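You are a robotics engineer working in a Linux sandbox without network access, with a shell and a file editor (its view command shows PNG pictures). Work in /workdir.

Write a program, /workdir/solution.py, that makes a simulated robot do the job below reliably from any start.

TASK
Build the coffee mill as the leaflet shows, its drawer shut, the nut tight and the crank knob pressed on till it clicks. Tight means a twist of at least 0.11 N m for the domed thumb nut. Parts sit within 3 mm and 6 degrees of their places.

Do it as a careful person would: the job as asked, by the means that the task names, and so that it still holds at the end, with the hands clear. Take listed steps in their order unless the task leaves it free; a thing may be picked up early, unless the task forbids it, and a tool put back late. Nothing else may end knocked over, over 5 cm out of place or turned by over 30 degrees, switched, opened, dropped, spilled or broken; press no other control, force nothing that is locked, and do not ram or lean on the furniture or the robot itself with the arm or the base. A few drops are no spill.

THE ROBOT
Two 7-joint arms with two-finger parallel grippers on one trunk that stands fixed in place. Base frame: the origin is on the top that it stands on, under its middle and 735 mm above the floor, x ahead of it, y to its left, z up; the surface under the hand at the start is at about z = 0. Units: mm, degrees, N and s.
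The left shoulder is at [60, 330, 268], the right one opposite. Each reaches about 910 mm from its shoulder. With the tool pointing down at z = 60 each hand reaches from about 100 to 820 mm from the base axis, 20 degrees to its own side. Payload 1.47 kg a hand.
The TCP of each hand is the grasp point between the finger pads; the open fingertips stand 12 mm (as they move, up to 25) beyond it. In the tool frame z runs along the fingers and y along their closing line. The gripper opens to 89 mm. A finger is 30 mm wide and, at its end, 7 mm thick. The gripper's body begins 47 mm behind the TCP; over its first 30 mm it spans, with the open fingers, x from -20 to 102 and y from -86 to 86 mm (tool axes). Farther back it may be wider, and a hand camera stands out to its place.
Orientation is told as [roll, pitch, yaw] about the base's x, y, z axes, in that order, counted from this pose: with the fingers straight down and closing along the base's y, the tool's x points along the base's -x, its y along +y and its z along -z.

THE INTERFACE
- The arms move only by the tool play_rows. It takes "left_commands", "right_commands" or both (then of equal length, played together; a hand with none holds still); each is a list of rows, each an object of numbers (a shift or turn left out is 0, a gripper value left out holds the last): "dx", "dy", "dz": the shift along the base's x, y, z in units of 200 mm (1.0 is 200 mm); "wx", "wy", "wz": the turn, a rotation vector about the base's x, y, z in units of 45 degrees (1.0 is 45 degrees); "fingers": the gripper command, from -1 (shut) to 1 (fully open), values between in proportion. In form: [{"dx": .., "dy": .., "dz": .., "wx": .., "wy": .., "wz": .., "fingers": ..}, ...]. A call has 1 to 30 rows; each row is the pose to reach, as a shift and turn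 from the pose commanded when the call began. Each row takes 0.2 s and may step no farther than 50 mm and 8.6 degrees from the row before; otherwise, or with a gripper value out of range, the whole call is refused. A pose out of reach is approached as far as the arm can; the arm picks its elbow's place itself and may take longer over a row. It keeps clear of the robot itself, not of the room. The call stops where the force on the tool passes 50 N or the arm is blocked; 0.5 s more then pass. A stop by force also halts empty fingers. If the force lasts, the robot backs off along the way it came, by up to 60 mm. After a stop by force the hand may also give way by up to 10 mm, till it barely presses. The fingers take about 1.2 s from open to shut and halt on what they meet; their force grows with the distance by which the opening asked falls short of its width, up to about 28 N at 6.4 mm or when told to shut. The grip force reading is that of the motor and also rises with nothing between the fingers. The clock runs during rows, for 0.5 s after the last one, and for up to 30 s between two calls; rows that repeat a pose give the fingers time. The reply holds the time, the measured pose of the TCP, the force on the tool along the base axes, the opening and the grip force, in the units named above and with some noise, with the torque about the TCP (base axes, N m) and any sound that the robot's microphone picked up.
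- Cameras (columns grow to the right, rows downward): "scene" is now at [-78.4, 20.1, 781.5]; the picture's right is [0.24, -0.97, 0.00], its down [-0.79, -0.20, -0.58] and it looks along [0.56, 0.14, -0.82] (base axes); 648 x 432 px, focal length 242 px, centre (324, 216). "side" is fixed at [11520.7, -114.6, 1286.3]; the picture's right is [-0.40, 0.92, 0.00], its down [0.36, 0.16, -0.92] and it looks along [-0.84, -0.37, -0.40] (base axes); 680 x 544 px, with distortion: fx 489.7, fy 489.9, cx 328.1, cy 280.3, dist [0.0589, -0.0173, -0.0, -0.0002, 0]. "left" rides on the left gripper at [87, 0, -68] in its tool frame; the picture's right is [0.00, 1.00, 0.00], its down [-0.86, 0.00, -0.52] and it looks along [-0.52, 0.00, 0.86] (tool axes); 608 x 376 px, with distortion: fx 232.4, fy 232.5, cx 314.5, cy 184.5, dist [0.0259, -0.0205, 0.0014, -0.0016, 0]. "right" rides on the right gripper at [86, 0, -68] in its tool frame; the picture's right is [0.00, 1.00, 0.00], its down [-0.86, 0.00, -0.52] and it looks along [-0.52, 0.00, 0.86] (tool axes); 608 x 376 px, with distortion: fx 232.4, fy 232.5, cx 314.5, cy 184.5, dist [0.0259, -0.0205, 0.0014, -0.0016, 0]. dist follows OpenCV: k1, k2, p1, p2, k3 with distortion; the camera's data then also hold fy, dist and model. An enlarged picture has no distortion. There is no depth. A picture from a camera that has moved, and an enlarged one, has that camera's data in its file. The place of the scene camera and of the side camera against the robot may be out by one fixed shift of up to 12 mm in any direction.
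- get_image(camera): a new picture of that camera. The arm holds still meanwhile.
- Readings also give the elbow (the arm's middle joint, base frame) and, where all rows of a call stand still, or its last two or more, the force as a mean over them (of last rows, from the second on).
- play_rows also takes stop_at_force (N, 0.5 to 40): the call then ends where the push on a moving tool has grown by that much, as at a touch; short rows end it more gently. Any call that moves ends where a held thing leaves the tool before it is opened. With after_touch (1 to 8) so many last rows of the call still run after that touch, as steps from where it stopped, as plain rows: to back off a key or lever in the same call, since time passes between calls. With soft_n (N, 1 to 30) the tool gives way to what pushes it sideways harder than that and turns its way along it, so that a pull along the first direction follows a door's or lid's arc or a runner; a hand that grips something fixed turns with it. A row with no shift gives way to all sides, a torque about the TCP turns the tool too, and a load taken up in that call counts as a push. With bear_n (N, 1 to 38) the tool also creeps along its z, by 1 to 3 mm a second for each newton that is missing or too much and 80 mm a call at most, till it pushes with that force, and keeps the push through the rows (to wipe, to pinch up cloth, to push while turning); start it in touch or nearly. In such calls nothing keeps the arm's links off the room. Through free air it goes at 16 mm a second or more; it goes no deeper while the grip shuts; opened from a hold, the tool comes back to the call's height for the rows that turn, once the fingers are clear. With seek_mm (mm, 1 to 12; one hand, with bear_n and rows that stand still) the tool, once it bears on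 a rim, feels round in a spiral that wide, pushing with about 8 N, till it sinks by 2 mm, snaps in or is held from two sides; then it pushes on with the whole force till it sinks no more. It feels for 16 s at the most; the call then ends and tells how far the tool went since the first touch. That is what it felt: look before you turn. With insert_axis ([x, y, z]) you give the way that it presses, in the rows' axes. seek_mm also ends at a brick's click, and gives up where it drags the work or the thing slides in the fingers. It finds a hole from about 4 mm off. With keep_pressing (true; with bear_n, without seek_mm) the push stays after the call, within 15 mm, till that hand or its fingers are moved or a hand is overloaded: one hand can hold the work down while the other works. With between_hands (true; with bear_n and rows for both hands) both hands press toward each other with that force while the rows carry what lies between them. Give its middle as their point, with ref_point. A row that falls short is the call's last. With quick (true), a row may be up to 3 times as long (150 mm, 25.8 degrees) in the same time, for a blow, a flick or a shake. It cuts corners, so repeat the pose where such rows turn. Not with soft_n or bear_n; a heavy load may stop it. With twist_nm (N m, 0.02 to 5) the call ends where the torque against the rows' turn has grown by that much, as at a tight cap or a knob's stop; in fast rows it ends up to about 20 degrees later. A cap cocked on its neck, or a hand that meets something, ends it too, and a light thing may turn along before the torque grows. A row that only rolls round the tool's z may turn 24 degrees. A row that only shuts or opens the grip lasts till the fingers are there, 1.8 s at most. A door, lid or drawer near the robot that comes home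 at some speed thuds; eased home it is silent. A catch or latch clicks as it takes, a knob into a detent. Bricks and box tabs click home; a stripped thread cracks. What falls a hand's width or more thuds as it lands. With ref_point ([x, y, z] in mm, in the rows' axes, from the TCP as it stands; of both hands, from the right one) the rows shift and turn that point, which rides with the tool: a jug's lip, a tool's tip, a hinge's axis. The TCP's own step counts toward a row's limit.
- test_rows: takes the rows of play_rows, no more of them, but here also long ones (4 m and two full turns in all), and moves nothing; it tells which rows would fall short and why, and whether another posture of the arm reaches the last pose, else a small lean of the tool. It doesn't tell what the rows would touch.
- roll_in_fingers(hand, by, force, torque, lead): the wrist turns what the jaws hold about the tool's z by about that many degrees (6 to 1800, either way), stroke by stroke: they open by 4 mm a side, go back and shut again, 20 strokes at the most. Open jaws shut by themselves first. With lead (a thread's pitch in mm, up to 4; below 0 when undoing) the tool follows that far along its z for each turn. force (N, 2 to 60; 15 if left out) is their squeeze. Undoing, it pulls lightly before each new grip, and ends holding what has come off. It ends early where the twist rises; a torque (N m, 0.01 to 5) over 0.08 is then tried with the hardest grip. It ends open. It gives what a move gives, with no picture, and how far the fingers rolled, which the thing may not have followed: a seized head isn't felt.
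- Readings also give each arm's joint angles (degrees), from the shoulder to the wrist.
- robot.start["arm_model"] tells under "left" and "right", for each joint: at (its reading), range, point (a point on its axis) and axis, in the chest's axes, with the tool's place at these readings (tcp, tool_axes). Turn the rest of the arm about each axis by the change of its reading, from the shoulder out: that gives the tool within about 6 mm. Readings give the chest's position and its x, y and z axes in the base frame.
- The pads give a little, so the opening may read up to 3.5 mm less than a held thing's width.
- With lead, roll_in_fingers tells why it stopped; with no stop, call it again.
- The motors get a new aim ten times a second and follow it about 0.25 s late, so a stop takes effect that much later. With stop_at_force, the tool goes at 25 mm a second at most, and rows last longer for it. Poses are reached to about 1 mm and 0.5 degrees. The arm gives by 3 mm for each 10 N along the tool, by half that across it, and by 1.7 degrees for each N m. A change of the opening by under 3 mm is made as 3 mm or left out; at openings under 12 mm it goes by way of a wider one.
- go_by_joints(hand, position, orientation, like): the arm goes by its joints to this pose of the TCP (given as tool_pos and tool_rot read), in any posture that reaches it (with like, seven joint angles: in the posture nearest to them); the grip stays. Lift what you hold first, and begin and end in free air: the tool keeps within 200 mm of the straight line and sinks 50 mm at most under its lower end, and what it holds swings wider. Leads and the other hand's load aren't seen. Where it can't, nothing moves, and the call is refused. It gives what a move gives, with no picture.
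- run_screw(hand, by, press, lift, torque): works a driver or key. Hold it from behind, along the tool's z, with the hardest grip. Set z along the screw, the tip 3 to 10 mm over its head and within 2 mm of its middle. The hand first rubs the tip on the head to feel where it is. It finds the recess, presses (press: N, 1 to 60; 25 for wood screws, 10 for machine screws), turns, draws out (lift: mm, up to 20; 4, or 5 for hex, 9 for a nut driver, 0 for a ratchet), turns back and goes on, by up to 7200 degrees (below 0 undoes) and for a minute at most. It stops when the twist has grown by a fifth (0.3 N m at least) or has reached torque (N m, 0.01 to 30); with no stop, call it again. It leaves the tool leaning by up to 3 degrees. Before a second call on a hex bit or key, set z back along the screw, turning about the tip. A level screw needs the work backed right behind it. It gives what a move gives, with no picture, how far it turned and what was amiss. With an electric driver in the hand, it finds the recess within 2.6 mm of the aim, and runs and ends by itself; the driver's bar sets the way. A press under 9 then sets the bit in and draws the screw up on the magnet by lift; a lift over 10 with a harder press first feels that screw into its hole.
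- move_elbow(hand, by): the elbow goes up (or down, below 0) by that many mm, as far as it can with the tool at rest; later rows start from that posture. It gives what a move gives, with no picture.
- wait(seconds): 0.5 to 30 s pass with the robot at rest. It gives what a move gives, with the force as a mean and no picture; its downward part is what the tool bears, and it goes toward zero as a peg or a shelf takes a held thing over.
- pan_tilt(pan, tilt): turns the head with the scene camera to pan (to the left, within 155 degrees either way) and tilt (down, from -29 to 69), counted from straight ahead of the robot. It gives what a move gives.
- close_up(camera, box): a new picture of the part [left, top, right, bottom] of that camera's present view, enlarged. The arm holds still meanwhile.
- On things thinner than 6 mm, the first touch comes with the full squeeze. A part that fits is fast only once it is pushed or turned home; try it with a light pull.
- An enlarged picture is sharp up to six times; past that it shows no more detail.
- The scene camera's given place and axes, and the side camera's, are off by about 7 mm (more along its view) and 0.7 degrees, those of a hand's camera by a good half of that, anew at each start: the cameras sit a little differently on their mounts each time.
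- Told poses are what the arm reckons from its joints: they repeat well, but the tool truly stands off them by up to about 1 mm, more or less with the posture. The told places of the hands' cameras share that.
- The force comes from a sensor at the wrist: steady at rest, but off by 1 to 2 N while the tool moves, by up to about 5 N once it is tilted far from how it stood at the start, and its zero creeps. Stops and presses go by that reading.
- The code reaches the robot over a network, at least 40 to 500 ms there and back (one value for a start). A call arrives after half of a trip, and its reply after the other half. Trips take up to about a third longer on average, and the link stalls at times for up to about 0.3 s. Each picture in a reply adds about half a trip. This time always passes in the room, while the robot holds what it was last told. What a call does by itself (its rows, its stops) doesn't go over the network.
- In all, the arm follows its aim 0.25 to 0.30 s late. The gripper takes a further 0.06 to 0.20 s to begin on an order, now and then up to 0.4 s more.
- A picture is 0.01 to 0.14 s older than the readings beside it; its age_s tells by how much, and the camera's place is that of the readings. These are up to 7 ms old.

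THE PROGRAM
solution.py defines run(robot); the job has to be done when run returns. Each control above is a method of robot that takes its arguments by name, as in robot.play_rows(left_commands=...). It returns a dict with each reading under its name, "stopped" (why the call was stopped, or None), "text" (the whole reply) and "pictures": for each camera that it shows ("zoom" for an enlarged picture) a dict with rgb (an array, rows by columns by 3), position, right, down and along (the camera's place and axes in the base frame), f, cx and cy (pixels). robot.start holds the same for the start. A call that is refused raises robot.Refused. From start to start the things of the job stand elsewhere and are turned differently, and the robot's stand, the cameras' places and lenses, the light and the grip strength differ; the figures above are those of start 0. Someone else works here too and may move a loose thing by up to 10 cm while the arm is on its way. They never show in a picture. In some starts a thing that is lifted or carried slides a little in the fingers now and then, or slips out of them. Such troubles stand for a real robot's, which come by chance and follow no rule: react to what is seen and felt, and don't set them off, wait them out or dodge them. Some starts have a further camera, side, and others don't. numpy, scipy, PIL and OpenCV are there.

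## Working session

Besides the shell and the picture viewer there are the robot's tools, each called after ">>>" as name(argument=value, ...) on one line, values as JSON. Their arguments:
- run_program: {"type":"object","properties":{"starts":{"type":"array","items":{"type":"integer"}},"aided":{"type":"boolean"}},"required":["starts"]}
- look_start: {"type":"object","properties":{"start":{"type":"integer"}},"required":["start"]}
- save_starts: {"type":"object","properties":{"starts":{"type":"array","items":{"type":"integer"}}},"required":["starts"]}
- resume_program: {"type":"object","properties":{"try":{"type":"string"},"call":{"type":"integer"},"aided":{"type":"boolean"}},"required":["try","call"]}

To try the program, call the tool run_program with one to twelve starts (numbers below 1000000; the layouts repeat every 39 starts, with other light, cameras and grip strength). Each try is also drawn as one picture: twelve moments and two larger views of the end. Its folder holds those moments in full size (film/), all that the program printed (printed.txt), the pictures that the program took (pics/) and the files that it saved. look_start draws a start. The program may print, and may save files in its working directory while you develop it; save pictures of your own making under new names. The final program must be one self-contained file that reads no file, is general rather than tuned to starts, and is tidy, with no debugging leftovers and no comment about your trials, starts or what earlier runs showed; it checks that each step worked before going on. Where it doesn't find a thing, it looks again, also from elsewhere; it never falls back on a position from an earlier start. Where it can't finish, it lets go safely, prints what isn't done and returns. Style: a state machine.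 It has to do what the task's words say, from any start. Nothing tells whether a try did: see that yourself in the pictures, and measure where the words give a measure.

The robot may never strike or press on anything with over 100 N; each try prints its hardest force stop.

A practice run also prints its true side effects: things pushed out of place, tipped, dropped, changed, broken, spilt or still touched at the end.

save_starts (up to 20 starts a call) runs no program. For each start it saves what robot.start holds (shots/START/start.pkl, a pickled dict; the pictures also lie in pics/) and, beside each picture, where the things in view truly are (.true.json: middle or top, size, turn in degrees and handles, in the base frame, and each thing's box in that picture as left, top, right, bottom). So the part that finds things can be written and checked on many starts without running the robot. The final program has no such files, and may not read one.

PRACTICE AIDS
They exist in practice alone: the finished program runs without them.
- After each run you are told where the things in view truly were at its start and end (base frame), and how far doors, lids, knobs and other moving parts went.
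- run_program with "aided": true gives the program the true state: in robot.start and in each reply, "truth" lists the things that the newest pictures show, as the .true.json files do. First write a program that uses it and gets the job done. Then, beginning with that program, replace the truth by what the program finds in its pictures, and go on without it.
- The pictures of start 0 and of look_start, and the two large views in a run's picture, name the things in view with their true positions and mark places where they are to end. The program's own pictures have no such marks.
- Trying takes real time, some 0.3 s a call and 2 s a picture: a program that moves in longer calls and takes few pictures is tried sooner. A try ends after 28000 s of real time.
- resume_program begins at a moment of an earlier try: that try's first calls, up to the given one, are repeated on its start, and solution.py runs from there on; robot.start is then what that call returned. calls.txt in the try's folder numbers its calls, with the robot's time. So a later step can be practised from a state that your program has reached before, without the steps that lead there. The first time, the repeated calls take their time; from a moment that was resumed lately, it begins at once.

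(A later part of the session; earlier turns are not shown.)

>>> run_program(starts=[391,394,397,400,403,406,409,412,415,418,421,424])

```text
start 391: the program ran to its end; ended at 1027 s after 450 calls; force stops 0; side effects: none; picture: runs/044_start391/film.png
truly, at the start (base frame, mm): grounds drawer middle [562.0, 282.0, 34.0], turned 107.0 degrees; mill spindle middle [715.0, 108.0, 73.0], turned -180.0 degrees; cone burr middle [857.0, 109.0, 22.0], turned 45.0 degrees; ring burr middle [755.0, 168.0, 24.0], turned -135.0 degrees; bean hopper middle [405.0, 125.0, 31.0], turned 20.0 degrees; copper hopper lid middle [241.0, 97.0, 21.0], turned 117.0 degrees; setting ring middle [244.0, 348.0, 13.0], turned 177.0 degrees; mill crank middle [376.0, 245.0, 26.0], turned 158.0 degrees; domed thumb nut middle [340.0, 361.0, 19.0], turned -2.0 degrees; wooden crank knob middle [274.0, 224.0, 21.0], turned -128.0 degrees
truly, at the end (base frame, mm): grounds drawer middle [554.0, 171.0, 44.0], turned -180.0 degrees; mill spindle middle [555.0, 154.0, 133.0], turned 174.0 degrees; cone burr middle [556.0, 154.0, 103.0], turned -10.0 degrees; ring burr middle [555.0, 154.0, 102.0], turned -150.0 degrees; bean hopper middle [556.0, 154.0, 129.0], turned 141.0 degrees; copper hopper lid middle [556.0, 154.0, 157.0], turned 155.0 degrees; setting ring middle [556.0, 155.0, 173.0], turned -11.0 degrees; mill crank middle [517.0, 153.0, 191.0], turned -178.0 degrees; domed thumb nut middle [555.0, 154.0, 196.0], turned 82.0 degrees; wooden crank knob middle [477.0, 152.0, 204.0], turned -27.0 degrees
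Done: put in the drawer
Done: shut the drawer
Done: set in the spindle
Done: put on the cone burr
Done: put on the ring burr
Done: put on the hopper
Done: put on the lid
Done: put on the setting ring
Done: put on the crank
Done: put on the nut
Done: tighten the nut
Done: put on the knob
Done: click the knob home
Done: see that the drawer is still shut
Done: turn the crank as the leaflet shows
The coffee mill is built.

start 394: the program ran to its end; ended at 1052 s after 493 calls; force stops 0; side effects: none; picture: runs/044_start394/film.png
truly, at the start (base frame, mm): grounds drawer middle [669.0, 300.0, 34.0], turned 107.0 degrees; mill spindle middle [715.0, 108.0, 73.0], turned 180.0 degrees; cone burr middle [882.0, 94.0, 22.0], turned 59.0 degrees; ring burr middle [806.0, 343.0, 24.0], turned 176.0 degrees; bean hopper middle [385.0, 108.0, 31.0], turned 180.0 degrees; copper hopper lid middle [249.0, 49.0, 21.0], turned -24.0 degrees; setting ring middle [236.0, 366.0, 13.0], turned -27.0 degrees; mill crank middle [418.0, 229.0, 22.0], turned -13.0 degrees; domed thumb nut middle [424.0, 362.0, 19.0], turned -39.0 degrees; wooden crank knob middle [374.0, 368.0, 21.0], turned -77.0 degrees; inlaid mill case middle [555.0, 152.0, 58.0], turned 180.0 degrees; coffee mill leaflet middle [555.0, -63.0, 142.0], turned 180.0 degrees; coffee mill board middle [555.0, 108.0, 14.0], turned 180.0 degrees
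truly, at the end (base frame, mm): grounds drawer middle [555.0, 170.0, 44.0], turned 180.0 degrees; ring burr middle [556.0, 152.0, 102.0], turned 116.0 degrees; bean hopper middle [556.0, 151.0, 129.0], turned -55.0 degrees; copper hopper lid middle [556.0, 152.0, 157.0], turned 20.0 degrees; setting ring middle [555.0, 152.0, 173.0], turned 10.0 degrees; mill crank middle [516.0, 152.0, 191.0], turned 179.0 degrees; domed thumb nut middle [555.0, 152.0, 196.0], turned 164.0 degrees; wooden crank knob middle [477.0, 152.0, 203.0], turned 4.0 degrees
PICK: the drawer is not as it was seen
Done: put in the drawer
Done: shut the drawer
Done: set in the spindle
Done: put on the cone burr
Done: put on the ring burr
Done: put on the hopper
Done: put on the lid
Done: put on the setting ring
Done: put on the crank
Done: put on the nut
Done: tighten the nut
Done: put on the knob
Done: click the knob home
Done: see that the drawer is still shut
Done: turn the crank as the leaflet shows
The coffee mill is built.

start 397: the program ran to its end; ended at 958 s after 416 calls; force stops 0; side effects: none; picture: runs/044_start397/film.png
truly, at the start (base frame, mm): grounds drawer middle [253.0, -213.0, 34.0], turned 39.0 degrees; mill spindle middle [385.0, -108.0, 73.0], turned 0.0 degrees; cone burr middle [424.0, -106.0, 22.0], turned 3.0 degrees; ring burr middle [465.0, -369.0, 24.0], turned 109.0 degrees; bean hopper middle [693.0, -125.0, 31.0], turned -65.0 degrees; copper hopper lid middle [881.0, -93.0, 21.0], turned 92.0 degrees; setting ring middle [705.0, -253.0, 13.0], turned 151.0 degrees; mill crank middle [642.0, -344.0, 22.0], turned -138.0 degrees; domed thumb nut middle [873.0, -292.0, 19.0], turned 100.0 degrees; wooden crank knob middle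 [739.0, -341.0, 21.0], turned -12.0 degrees; coffee mill leaflet middle [545.0, 63.0, 142.0], turned 0.0 degrees; inlaid mill case middle [545.0, -152.0, 58.0], turned 0.0 degrees; coffee mill board middle [545.0, -108.0, 14.0], turned 0.0 degrees
truly, at the end (base frame, mm): grounds drawer middle [544.0, -171.0, 44.0], turned 0.0 degrees; mill spindle middle [544.0, -153.0, 133.0], turned 172.0 degrees; cone burr middle [545.0, -154.0, 103.0], turned -87.0 degrees; ring burr middle [545.0, -153.0, 102.0], turned 35.0 degrees; bean hopper middle [544.0, -152.0, 129.0], turned -54.0 degrees; copper hopper lid middle [544.0, -153.0, 157.0], turned 15.0 degrees; setting ring middle [544.0, -153.0, 173.0], turned 170.0 degrees; mill crank middle [583.0, -153.0, 191.0], turned 1.0 degrees; domed thumb nut middle [545.0, -153.0, 196.0], turned -133.0 degrees; wooden crank knob middle [623.0, -153.0, 204.0], turned -128.0 degrees
Done: put in the drawer
Done: shut the drawer
Done: set in the spindle
Done: put on the cone burr
Done: put on the ring burr
Done: put on the hopper
Done: put on the lid
Done: put on the setting ring
Done: put on the crank
Done: put on the nut
Done: tighten the nut
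Done: put on the knob
Done: click the knob home
Done: see that the drawer is still shut
Done: turn the crank as the leaflet shows
The coffee mill is built.

start 400: the program ran to its end; ended at 1184 s after 464 calls; force stops 0; side effects: none; picture: runs/044_start400/film.png
truly, at the start (base frame, mm): grounds drawer middle [446.0, -324.0, 34.0], turned 63.0 degrees; mill spindle middle [385.0, -108.0, 73.0], turned 0.0 degrees; cone burr middle [222.0, -57.0, 22.0], turned -118.0 degrees; ring burr middle [318.0, -215.0, 24.0], turned 135.0 degrees; bean hopper middle [707.0, -127.0, 31.0], turned 159.0 degrees; copper hopper lid middle [855.0, -103.0, 21.0], turned -167.0 degrees; setting ring middle [602.0, -267.0, 13.0], turned 144.0 degrees; mill crank middle [731.0, -250.0, 26.0], turned 167.0 degrees; domed thumb nut middle [620.0, -353.0, 19.0], turned 88.0 degrees; wooden crank knob middle [868.0, -305.0, 21.0], turned -79.0 degrees; coffee mill leaflet middle [545.0, 63.0, 142.0], turned 0.0 degrees; inlaid mill case middle [545.0, -152.0, 58.0], turned 0.0 degrees; coffee mill board middle [545.0, -108.0, 14.0], turned 0.0 degrees
truly, at the end (base frame, mm): grounds drawer middle [544.0, -171.0, 44.0], turned 0.0 degrees; mill spindle middle [545.0, -152.0, 134.0], turned 170.0 degrees; cone burr middle [545.0, -152.0, 103.0], turned 9.0 degrees; ring burr middle [545.0, -153.0, 102.0], turned 165.0 degrees; bean hopper middle [544.0, -152.0, 129.0], turned 165.0 degrees; copper hopper lid middle [544.0, -151.0, 157.0], turned 137.0 degrees; setting ring middle [545.0, -151.0, 173.0], turned 78.0 degrees; mill crank middle [584.0, -152.0, 191.0], turned -1.0 degrees; domed thumb nut middle [545.0, -152.0, 196.0], turned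 -175.0 degrees; wooden crank knob middle [623.0, -153.0, 204.0], turned -121.0 degrees
Done: put in the drawer
Done: shut the drawer
Done: set in the spindle
Done: put on the cone burr
Done: put on the ring burr
Done: put on the hopper
Done: put on the lid
Done: put on the setting ring
Done: put on the crank
Done: put on the nut
Done: tighten the nut
Done: put on the knob
Done: click the knob home
Done: see that the drawer is still shut
Done: turn the crank as the leaflet shows
The coffee mill is built.

start 403: the program ran to its end; ended at 1116 s after 462 calls; force stops 0; side effects: none; picture: runs/044_start403/film.png
truly, at the start (base frame, mm): grounds drawer middle [476.0, -322.0, 34.0], turned 86.0 degrees; mill spindle middle [385.0, -108.0, 73.0], turned 0.0 degrees; cone burr middle [275.0, -130.0, 22.0], turned -112.0 degrees; ring burr middle [303.0, -284.0, 24.0], turned 102.0 degrees; bean hopper middle [698.0, -118.0, 31.0], turned 38.0 degrees; copper hopper lid middle [860.0, -79.0, 21.0], turned 115.0 degrees; setting ring middle [871.0, -186.0, 13.0], turned -172.0 degrees; mill crank middle [605.0, -277.0, 22.0], turned -127.0 degrees; domed thumb nut middle [773.0, -318.0, 19.0], turned 117.0 degrees; wooden crank knob middle [595.0, -373.0, 21.0], turned -10.0 degrees; coffee mill leaflet middle [545.0, 63.0, 142.0], turned 0.0 degrees; inlaid mill case middle [545.0, -152.0, 58.0], turned 0.0 degrees; coffee mill board middle [545.0, -108.0, 14.0], turned 0.0 degrees
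truly, at the end (base frame, mm): grounds drawer middle [545.0, -171.0, 44.0], turned 0.0 degrees; mill spindle middle [544.0, -153.0, 134.0], turned 172.0 degrees; ring burr middle [544.0, -152.0, 102.0], turned -24.0 degrees; bean hopper middle [543.0, -153.0, 129.0], turned 42.0 degrees; copper hopper lid middle [544.0, -153.0, 157.0], turned 37.0 degrees; setting ring middle [544.0, -153.0, 173.0], turned -116.0 degrees; mill crank middle [583.0, -153.0, 191.0], turned 0.0 degrees; domed thumb nut middle [545.0, -153.0, 196.0], turned -114.0 degrees; wooden crank knob middle [623.0, -153.0, 204.0], turned -101.0 degrees
Done: put in the drawer
Done: shut the drawer
Done: set in the spindle
Done: put on the cone burr
Done: put on the ring burr
Done: put on the hopper
Done: put on the lid
Done: put on the setting ring
Done: put on the crank
Done: put on the nut
Done: tighten the nut
Done: put on the knob
Done: click the knob home
Done: see that the drawer is still shut
Done: turn the crank as the leaflet shows
The coffee mill is built.

start 406: the program ran to its end; ended at 1126 s after 504 calls; force stops 0; side effects: none; picture: runs/044_start406/film.png
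truly, at the start (base frame, mm): grounds drawer middle [395.0, -317.0, 34.0], turned -111.0 degrees; mill spindle middle [385.0, -108.0, 73.0], turned 0.0 degrees; cone burr middle [241.0, -61.0, 22.0], turned 74.0 degrees; ring burr middle [189.0, -258.0, 24.0], turned 139.0 degrees; bean hopper middle [715.0, -108.0, 31.0], turned 0.0 degrees; copper hopper lid middle [835.0, -81.0, 21.0], turned -99.0 degrees; setting ring middle [810.0, -375.0, 13.0], turned -11.0 degrees; mill crank middle [559.0, -319.0, 22.0], turned 154.0 degrees; domed thumb nut middle [671.0, -321.0, 19.0], turned 72.0 degrees; wooden crank knob middle [735.0, -353.0, 21.0], turned 81.0 degrees; coffee mill leaflet middle [545.0, 63.0, 142.0], turned 0.0 degrees; inlaid mill case middle [545.0, -152.0, 58.0], turned 0.0 degrees; coffee mill board middle [545.0, -108.0, 14.0], turned 0.0 degrees
truly, at the end (base frame, mm): grounds drawer middle [544.0, -171.0, 44.0], turned 0.0 degrees; mill spindle middle [544.0, -152.0, 133.0], turned 171.0 degrees; cone burr middle [544.0, -152.0, 103.0], turned -5.0 degrees; bean hopper middle [544.0, -154.0, 129.0], turned 21.0 degrees; copper hopper lid middle [544.0, -153.0, 157.0], turned -168.0 degrees; setting ring middle [544.0, -153.0, 173.0], turned 14.0 degrees; mill crank middle [583.0, -153.0, 191.0], turned -1.0 degrees; domed thumb nut middle [545.0, -152.0, 196.0], turned -162.0 degrees; wooden crank knob middle [623.0, -153.0, 204.0], turned -97.0 degrees
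Done: put in the drawer
Done: shut the drawer
Done: set in the spindle
Done: put on the cone burr
PICK: the ring burr is not as it was seen
Done: put on the ring burr
Done: put on the hopper
Done: put on the lid
Done: put on the setting ring
Done: put on the crank
Done: put on the nut
Done: tighten the nut
Done: put on the knob
Done: click the knob home
Done: see that the drawer is still shut
Done: turn the crank as the leaflet shows
The coffee mill is built.

start 409: the program ran to its end; ended at 1182 s after 551 calls; force stops 0; side effects: none; picture: runs/044_start409/film.png
truly, at the start (base frame, mm): grounds drawer middle [677.0, 296.0, 34.0], turned -149.0 degrees; mill spindle middle [715.0, 108.0, 73.0], turned 180.0 degrees; cone burr middle [798.0, 66.0, 22.0], turned 104.0 degrees; ring burr middle [892.0, 284.0, 24.0], turned 101.0 degrees; bean hopper middle [367.0, 108.0, 31.0], turned -89.0 degrees; copper hopper lid middle [235.0, 125.0, 21.0], turned -178.0 degrees; setting ring middle [446.0, 342.0, 13.0], turned -76.0 degrees; mill crank middle [316.0, 219.0, 26.0], turned 155.0 degrees; domed thumb nut middle [562.0, 350.0, 19.0], turned 31.0 degrees; wooden crank knob middle [223.0, 329.0, 21.0], turned -1.0 degrees; coffee mill leaflet middle [555.0, -63.0, 142.0], turned 180.0 degrees; inlaid mill case middle [555.0, 152.0, 58.0], turned 180.0 degrees; coffee mill board middle [555.0, 108.0, 14.0], turned 180.0 degrees
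truly, at the end (base frame, mm): grounds drawer middle [554.0, 171.0, 44.0], turned -180.0 degrees; mill spindle middle [555.0, 153.0, 134.0], turned 171.0 degrees; cone burr middle [555.0, 153.0, 103.0], turned 39.0 degrees; ring burr middle [555.0, 153.0, 102.0], turned 118.0 degrees; bean hopper middle [556.0, 153.0, 129.0], turned -43.0 degrees; copper hopper lid middle [556.0, 153.0, 157.0], turned -141.0 degrees; setting ring middle [555.0, 153.0, 173.0], turned -103.0 degrees; mill crank middle [516.0, 153.0, 191.0], turned 180.0 degrees; domed thumb nut middle [554.0, 153.0, 196.0], turned -43.0 degrees; wooden crank knob middle [476.0, 154.0, 203.0], turned -90.0 degrees
Done: put in the drawer
Done: shut the drawer
Done: set in the spindle
Done: put on the cone burr
ALIGN: the ring burr slipped out of the fingers
Done: put on the ring burr
Done: put on the hopper
Done: put on the lid
Done: put on the setting ring
PICK: the crank is not as it was seen
PICK: the crank is not as it was seen
Done: put on the crank
Done: put on the nut
Done: tighten the nut
Done: put on the knob
Done: click the knob home
Done: see that the drawer is still shut
Done: turn the crank as the leaflet shows
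The coffee mill is built.

start 412: the program ran to its end; ended at 581 s after 349 calls; force stops 0; side effects: none; picture: runs/044_start412/film.png
truly, at the start (base frame, mm): grounds drawer middle [707.0, 344.0, 34.0], turned 144.0 degrees; mill spindle middle [715.0, 108.0, 73.0], turned -180.0 degrees; cone burr middle [809.0, 63.0, 22.0], turned 146.0 degrees; ring burr middle [723.0, 162.0, 24.0], turned 124.0 degrees; bean hopper middle [416.0, 111.0, 31.0], turned -132.0 degrees; copper hopper lid middle [265.0, 40.0, 21.0], turned -63.0 degrees; setting ring middle [215.0, 295.0, 13.0], turned -3.0 degrees; mill crank middle [232.0, 311.0, 22.0], turned -44.0 degrees; domed thumb nut middle [455.0, 337.0, 19.0], turned 65.0 degrees; wooden crank knob middle [577.0, 310.0, 21.0], turned 28.0 degrees; coffee mill leaflet middle [555.0, -63.0, 142.0], turned -180.0 degrees; inlaid mill case middle [555.0, 152.0, 58.0], turned -180.0 degrees; coffee mill board middle [555.0, 108.0, 14.0], turned -180.0 degrees
truly, at the end (base frame, mm): grounds drawer middle [555.0, 171.0, 44.0], turned 180.0 degrees; mill spindle middle [556.0, 152.0, 133.0], turned 180.0 degrees; cone burr middle [823.0, -31.0, 22.0], turned 149.0 degrees; ring burr middle [723.0, 162.0, 24.0], turned 124.0 degrees; bean hopper middle [416.0, 111.0, 31.0], turned -132.0 degrees; copper hopper lid middle [265.0, 40.0, 21.0], turned -63.0 degrees; setting ring middle [215.0, 295.0, 13.0], turned -3.0 degrees; mill crank middle [232.0, 311.0, 22.0], turned -44.0 degrees; domed thumb nut middle [455.0, 337.0, 19.0], turned 65.0 degrees; wooden crank knob middle [456.0, 267.0, 21.0], turned -95.0 degrees
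Done: put in the drawer
Done: shut the drawer
Done: set in the spindle
PICK: the cone is not as it was seen
PLAN: no grasp was found for the cone
PLAN: no grasp was found for the cone
PLAN: no grasp was found for the cone
PLAN: no grasp was found for the cone
PLAN: no grasp was found for the cone
PLAN: no grasp was found for the cone
PLAN: no grasp was found for the cone
PLAN: no grasp was found for the cone
PLAN: no grasp was found for the cone
PLAN: no grasp was found for the cone
Not done: put on the cone burr; put on the ring burr; put on the hopper; put on the lid; put on the setting ring; put on the crank; put on the nut; tighten the nut; put on the knob; click the knob home; see that the drawer is still shut; turn the crank as the leaflet shows

start 415: the program ran to its end; ended at 1591 s after 642 calls; force stops 0; side effects: none; picture: runs/044_start415/film.png
truly, at the start (base frame, mm): grounds drawer middle [751.0, 195.0, 34.0], turned -88.0 degrees; mill spindle middle [715.0, 108.0, 73.0], turned -180.0 degrees; cone burr middle [846.0, 64.0, 22.0], turned 88.0 degrees; ring burr middle [610.0, 254.0, 24.0], turned 7.0 degrees; bean hopper middle [385.0, 108.0, 31.0], turned -180.0 degrees; copper hopper lid middle [235.0, 76.0, 21.0], turned -94.0 degrees; setting ring middle [454.0, 204.0, 13.0], turned 61.0 degrees; mill crank middle [220.0, 266.0, 22.0], turned -102.0 degrees; domed thumb nut middle [438.0, 354.0, 19.0], turned -126.0 degrees; wooden crank knob middle [390.0, 266.0, 21.0], turned -98.0 degrees; coffee mill leaflet middle [555.0, -62.0, 142.0], turned -180.0 degrees; inlaid mill case middle [555.0, 152.0, 58.0], turned -180.0 degrees; coffee mill board middle [555.0, 108.0, 14.0], turned -180.0 degrees
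truly, at the end (base frame, mm): grounds drawer middle [554.0, 171.0, 44.0], turned -180.0 degrees; mill spindle middle [555.0, 153.0, 134.0], turned 173.0 degrees; cone burr middle [555.0, 153.0, 103.0], turned 175.0 degrees; ring burr middle [555.0, 153.0, 102.0], turned 49.0 degrees; bean hopper middle [556.0, 153.0, 129.0], turned -99.0 degrees; copper hopper lid middle [555.0, 153.0, 157.0], turned -56.0 degrees; setting ring middle [554.0, 153.0, 173.0], turned 11.0 degrees; mill crank middle [515.0, 153.0, 190.0], turned 179.0 degrees; domed thumb nut middle [553.0, 153.0, 196.0], turned -44.0 degrees; wooden crank knob middle [475.0, 154.0, 203.0], turned -87.0 degrees
SET_ASIDE: the ring burr slipped out of the fingers
Done: put in the drawer
Done: shut the drawer
Done: set in the spindle
Done: put on the cone burr
ALIGN: the ring burr is not seen well in the fingers
Done: put on the ring burr
Done: put on the hopper
Done: put on the lid
PICK: the fingers met something on their way in
ALIGN: the setting ring slipped out of the fingers
Done: put on the setting ring
Done: put on the crank
Done: put on the nut
Done: tighten the nut
CHECK: the knob is not seen on the mill
Done: put on the knob
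Done: click the knob home
Done: see that the drawer is still shut
Done: turn the crank as the leaflet shows
The coffee mill is built.

start 418: the program ran to its end; ended at 1583 s after 448 calls; force stops 0; side effects: none; picture: runs/044_start418/film.png
truly, at the start (base frame, mm): grounds drawer middle [430.0, -315.0, 34.0], turned -108.0 degrees; mill spindle middle [385.0, -108.0, 73.0], turned 0.0 degrees; cone burr middle [208.0, -82.0, 22.0], turned -88.0 degrees; ring burr middle [261.0, -177.0, 24.0], turned 0.0 degrees; bean hopper middle [715.0, -108.0, 31.0], turned 0.0 degrees; copper hopper lid middle [840.0, -125.0, 21.0], turned 121.0 degrees; setting ring middle [741.0, -305.0, 13.0], turned -37.0 degrees; mill crank middle [615.0, -359.0, 22.0], turned 26.0 degrees; domed thumb nut middle [609.0, -254.0, 19.0], turned 17.0 degrees; wooden crank knob middle [647.0, -262.0, 21.0], turned 87.0 degrees; coffee mill leaflet middle [545.0, 63.0, 142.0], turned 0.0 degrees; inlaid mill case middle [545.0, -152.0, 58.0], turned 0.0 degrees; coffee mill board middle [545.0, -108.0, 14.0], turned 0.0 degrees
truly, at the end (base frame, mm): grounds drawer middle [545.0, -171.0, 44.0], turned 0.0 degrees; mill spindle middle [475.0, -123.0, 71.0], turned -18.0 degrees; cone burr middle [208.0, -82.0, 22.0], turned -88.0 degrees; ring burr middle [261.0, -177.0, 24.0], turned 0.0 degrees; bean hopper middle [715.0, -108.0, 31.0], turned 0.0 degrees; copper hopper lid middle [840.0, -125.0, 21.0], turned 121.0 degrees; setting ring middle [741.0, -305.0, 13.0], turned -37.0 degrees; mill crank middle [615.0, -359.0, 22.0], turned 26.0 degrees; domed thumb nut middle [609.0, -254.0, 19.0], turned 17.0 degrees; wooden crank knob middle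 [647.0, -262.0, 21.0], turned 87.0 degrees
Done: put in the drawer
Done: shut the drawer
ALIGN: the spindle slipped out of the fingers
LOCATE: the spindle was not found
LOCATE: the spindle was not found
LOCATE: the spindle was not found
LOCATE: the spindle was not found
Not done: set in the spindle; put on the cone burr; put on the ring burr; put on the hopper; put on the lid; put on the setting ring; put on the crank; put on the nut; tighten the nut; put on the knob; click the knob home; see that the drawer is still shut; turn the crank as the leaflet shows

start 421: the program ran to its end; ended at 3126 s after 1137 calls; force stops 0; side effects: none; picture: runs/044_start421/film.png
truly, at the start (base frame, mm): grounds drawer middle [274.0, -237.0, 34.0], turned -46.0 degrees; mill spindle middle [385.0, -108.0, 73.0], turned 0.0 degrees; cone burr middle [251.0, -117.0, 22.0], turned 85.0 degrees; ring burr middle [526.0, -303.0, 24.0], turned -125.0 degrees; bean hopper middle [715.0, -108.0, 31.0], turned 0.0 degrees; copper hopper lid middle [839.0, -116.0, 21.0], turned 101.0 degrees; setting ring middle [394.0, -274.0, 13.0], turned 71.0 degrees; mill crank middle [636.0, -198.0, 22.0], turned 93.0 degrees; domed thumb nut middle [775.0, -324.0, 19.0], turned -152.0 degrees; wooden crank knob middle [657.0, -295.0, 21.0], turned 47.0 degrees; coffee mill leaflet middle [545.0, 63.0, 142.0], turned 0.0 degrees; inlaid mill case middle [545.0, -152.0, 58.0], turned 0.0 degrees; coffee mill board middle [545.0, -108.0, 14.0], turned 0.0 degrees
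truly, at the end (base frame, mm): grounds drawer middle [387.0, -180.0, 43.0], turned -30.0 degrees; mill spindle middle [385.0, -108.0, 73.0], turned 0.0 degrees; cone burr middle [251.0, -117.0, 22.0], turned 85.0 degrees; ring burr middle [526.0, -303.0, 24.0], turned -125.0 degrees; bean hopper middle [715.0, -108.0, 31.0], turned 0.0 degrees; copper hopper lid middle [839.0, -116.0, 21.0], turned 101.0 degrees; setting ring middle [394.0, -274.0, 13.0], turned 71.0 degrees; mill crank middle [636.0, -198.0, 22.0], turned 93.0 degrees; domed thumb nut middle [775.0, -324.0, 19.0], turned -152.0 degrees; wooden crank knob middle [657.0, -295.0, 21.0], turned 47.0 degrees
PICK: the drawer is not as it was seen
PICK: the drawer is not as it was seen
LOCATE: the drawer was not found
LOCATE: the drawer was not found
LOCATE: the drawer was not found
Not done: put in the drawer; shut the drawer; set in the spindle; put on the cone burr; put on the ring burr; put on the hopper; put on the lid; put on the setting ring; put on the crank; put on the nut; tighten the nut; put on the knob; click the knob home; see that the drawer is still shut; turn the crank as the leaflet shows

start 424: the program ran to its end; ended at 984 s after 447 calls; force stops 0; side effects: none; picture: runs/044_start424/film.png
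truly, at the start (base frame, mm): grounds drawer middle [351.0, -320.0, 34.0], turned -85.0 degrees; mill spindle middle [385.0, -108.0, 73.0], turned 0.0 degrees; cone burr middle [274.0, -55.0, 22.0], turned -14.0 degrees; ring burr middle [357.0, -203.0, 24.0], turned -110.0 degrees; bean hopper middle [715.0, -108.0, 31.0], turned 0.0 degrees; copper hopper lid middle [879.0, -100.0, 21.0], turned 108.0 degrees; setting ring middle [778.0, -284.0, 13.0], turned 30.0 degrees; mill crank middle [923.0, -248.0, 22.0], turned 159.0 degrees; domed thumb nut middle [649.0, -325.0, 19.0], turned -6.0 degrees; wooden crank knob middle [711.0, -364.0, 21.0], turned 6.0 degrees; coffee mill leaflet middle [545.0, 63.0, 142.0], turned 0.0 degrees; inlaid mill case middle [545.0, -152.0, 58.0], turned 0.0 degrees; coffee mill board middle [545.0, -108.0, 14.0], turned 0.0 degrees
truly, at the end (base frame, mm): grounds drawer middle [545.0, -171.0, 44.0], turned 0.0 degrees; mill spindle middle [545.0, -152.0, 134.0], turned 173.0 degrees; cone burr middle [545.0, -152.0, 103.0], turned 104.0 degrees; ring burr middle [545.0, -152.0, 102.0], turned -95.0 degrees; bean hopper middle [544.0, -152.0, 129.0], turned 16.0 degrees; copper hopper lid middle [544.0, -153.0, 157.0], turned 127.0 degrees; setting ring middle [544.0, -153.0, 173.0], turned 133.0 degrees; mill crank middle [583.0, -152.0, 191.0], turned 0.0 degrees; domed thumb nut middle [545.0, -152.0, 196.0], turned 174.0 degrees; wooden crank knob middle [623.0, -152.0, 204.0], turned -96.0 degrees
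Done: put in the drawer
Done: shut the drawer
Done: set in the spindle
Done: put on the cone burr
Done: put on the ring burr
Done: put on the hopper
Done: put on the lid
Done: put on the setting ring
Done: put on the crank
Done: put on the nut
Done: tighten the nut
Done: put on the knob
Done: click the knob home
Done: see that the drawer is still shut
Done: turn the crank as the leaflet shows
The coffee mill is built.
```

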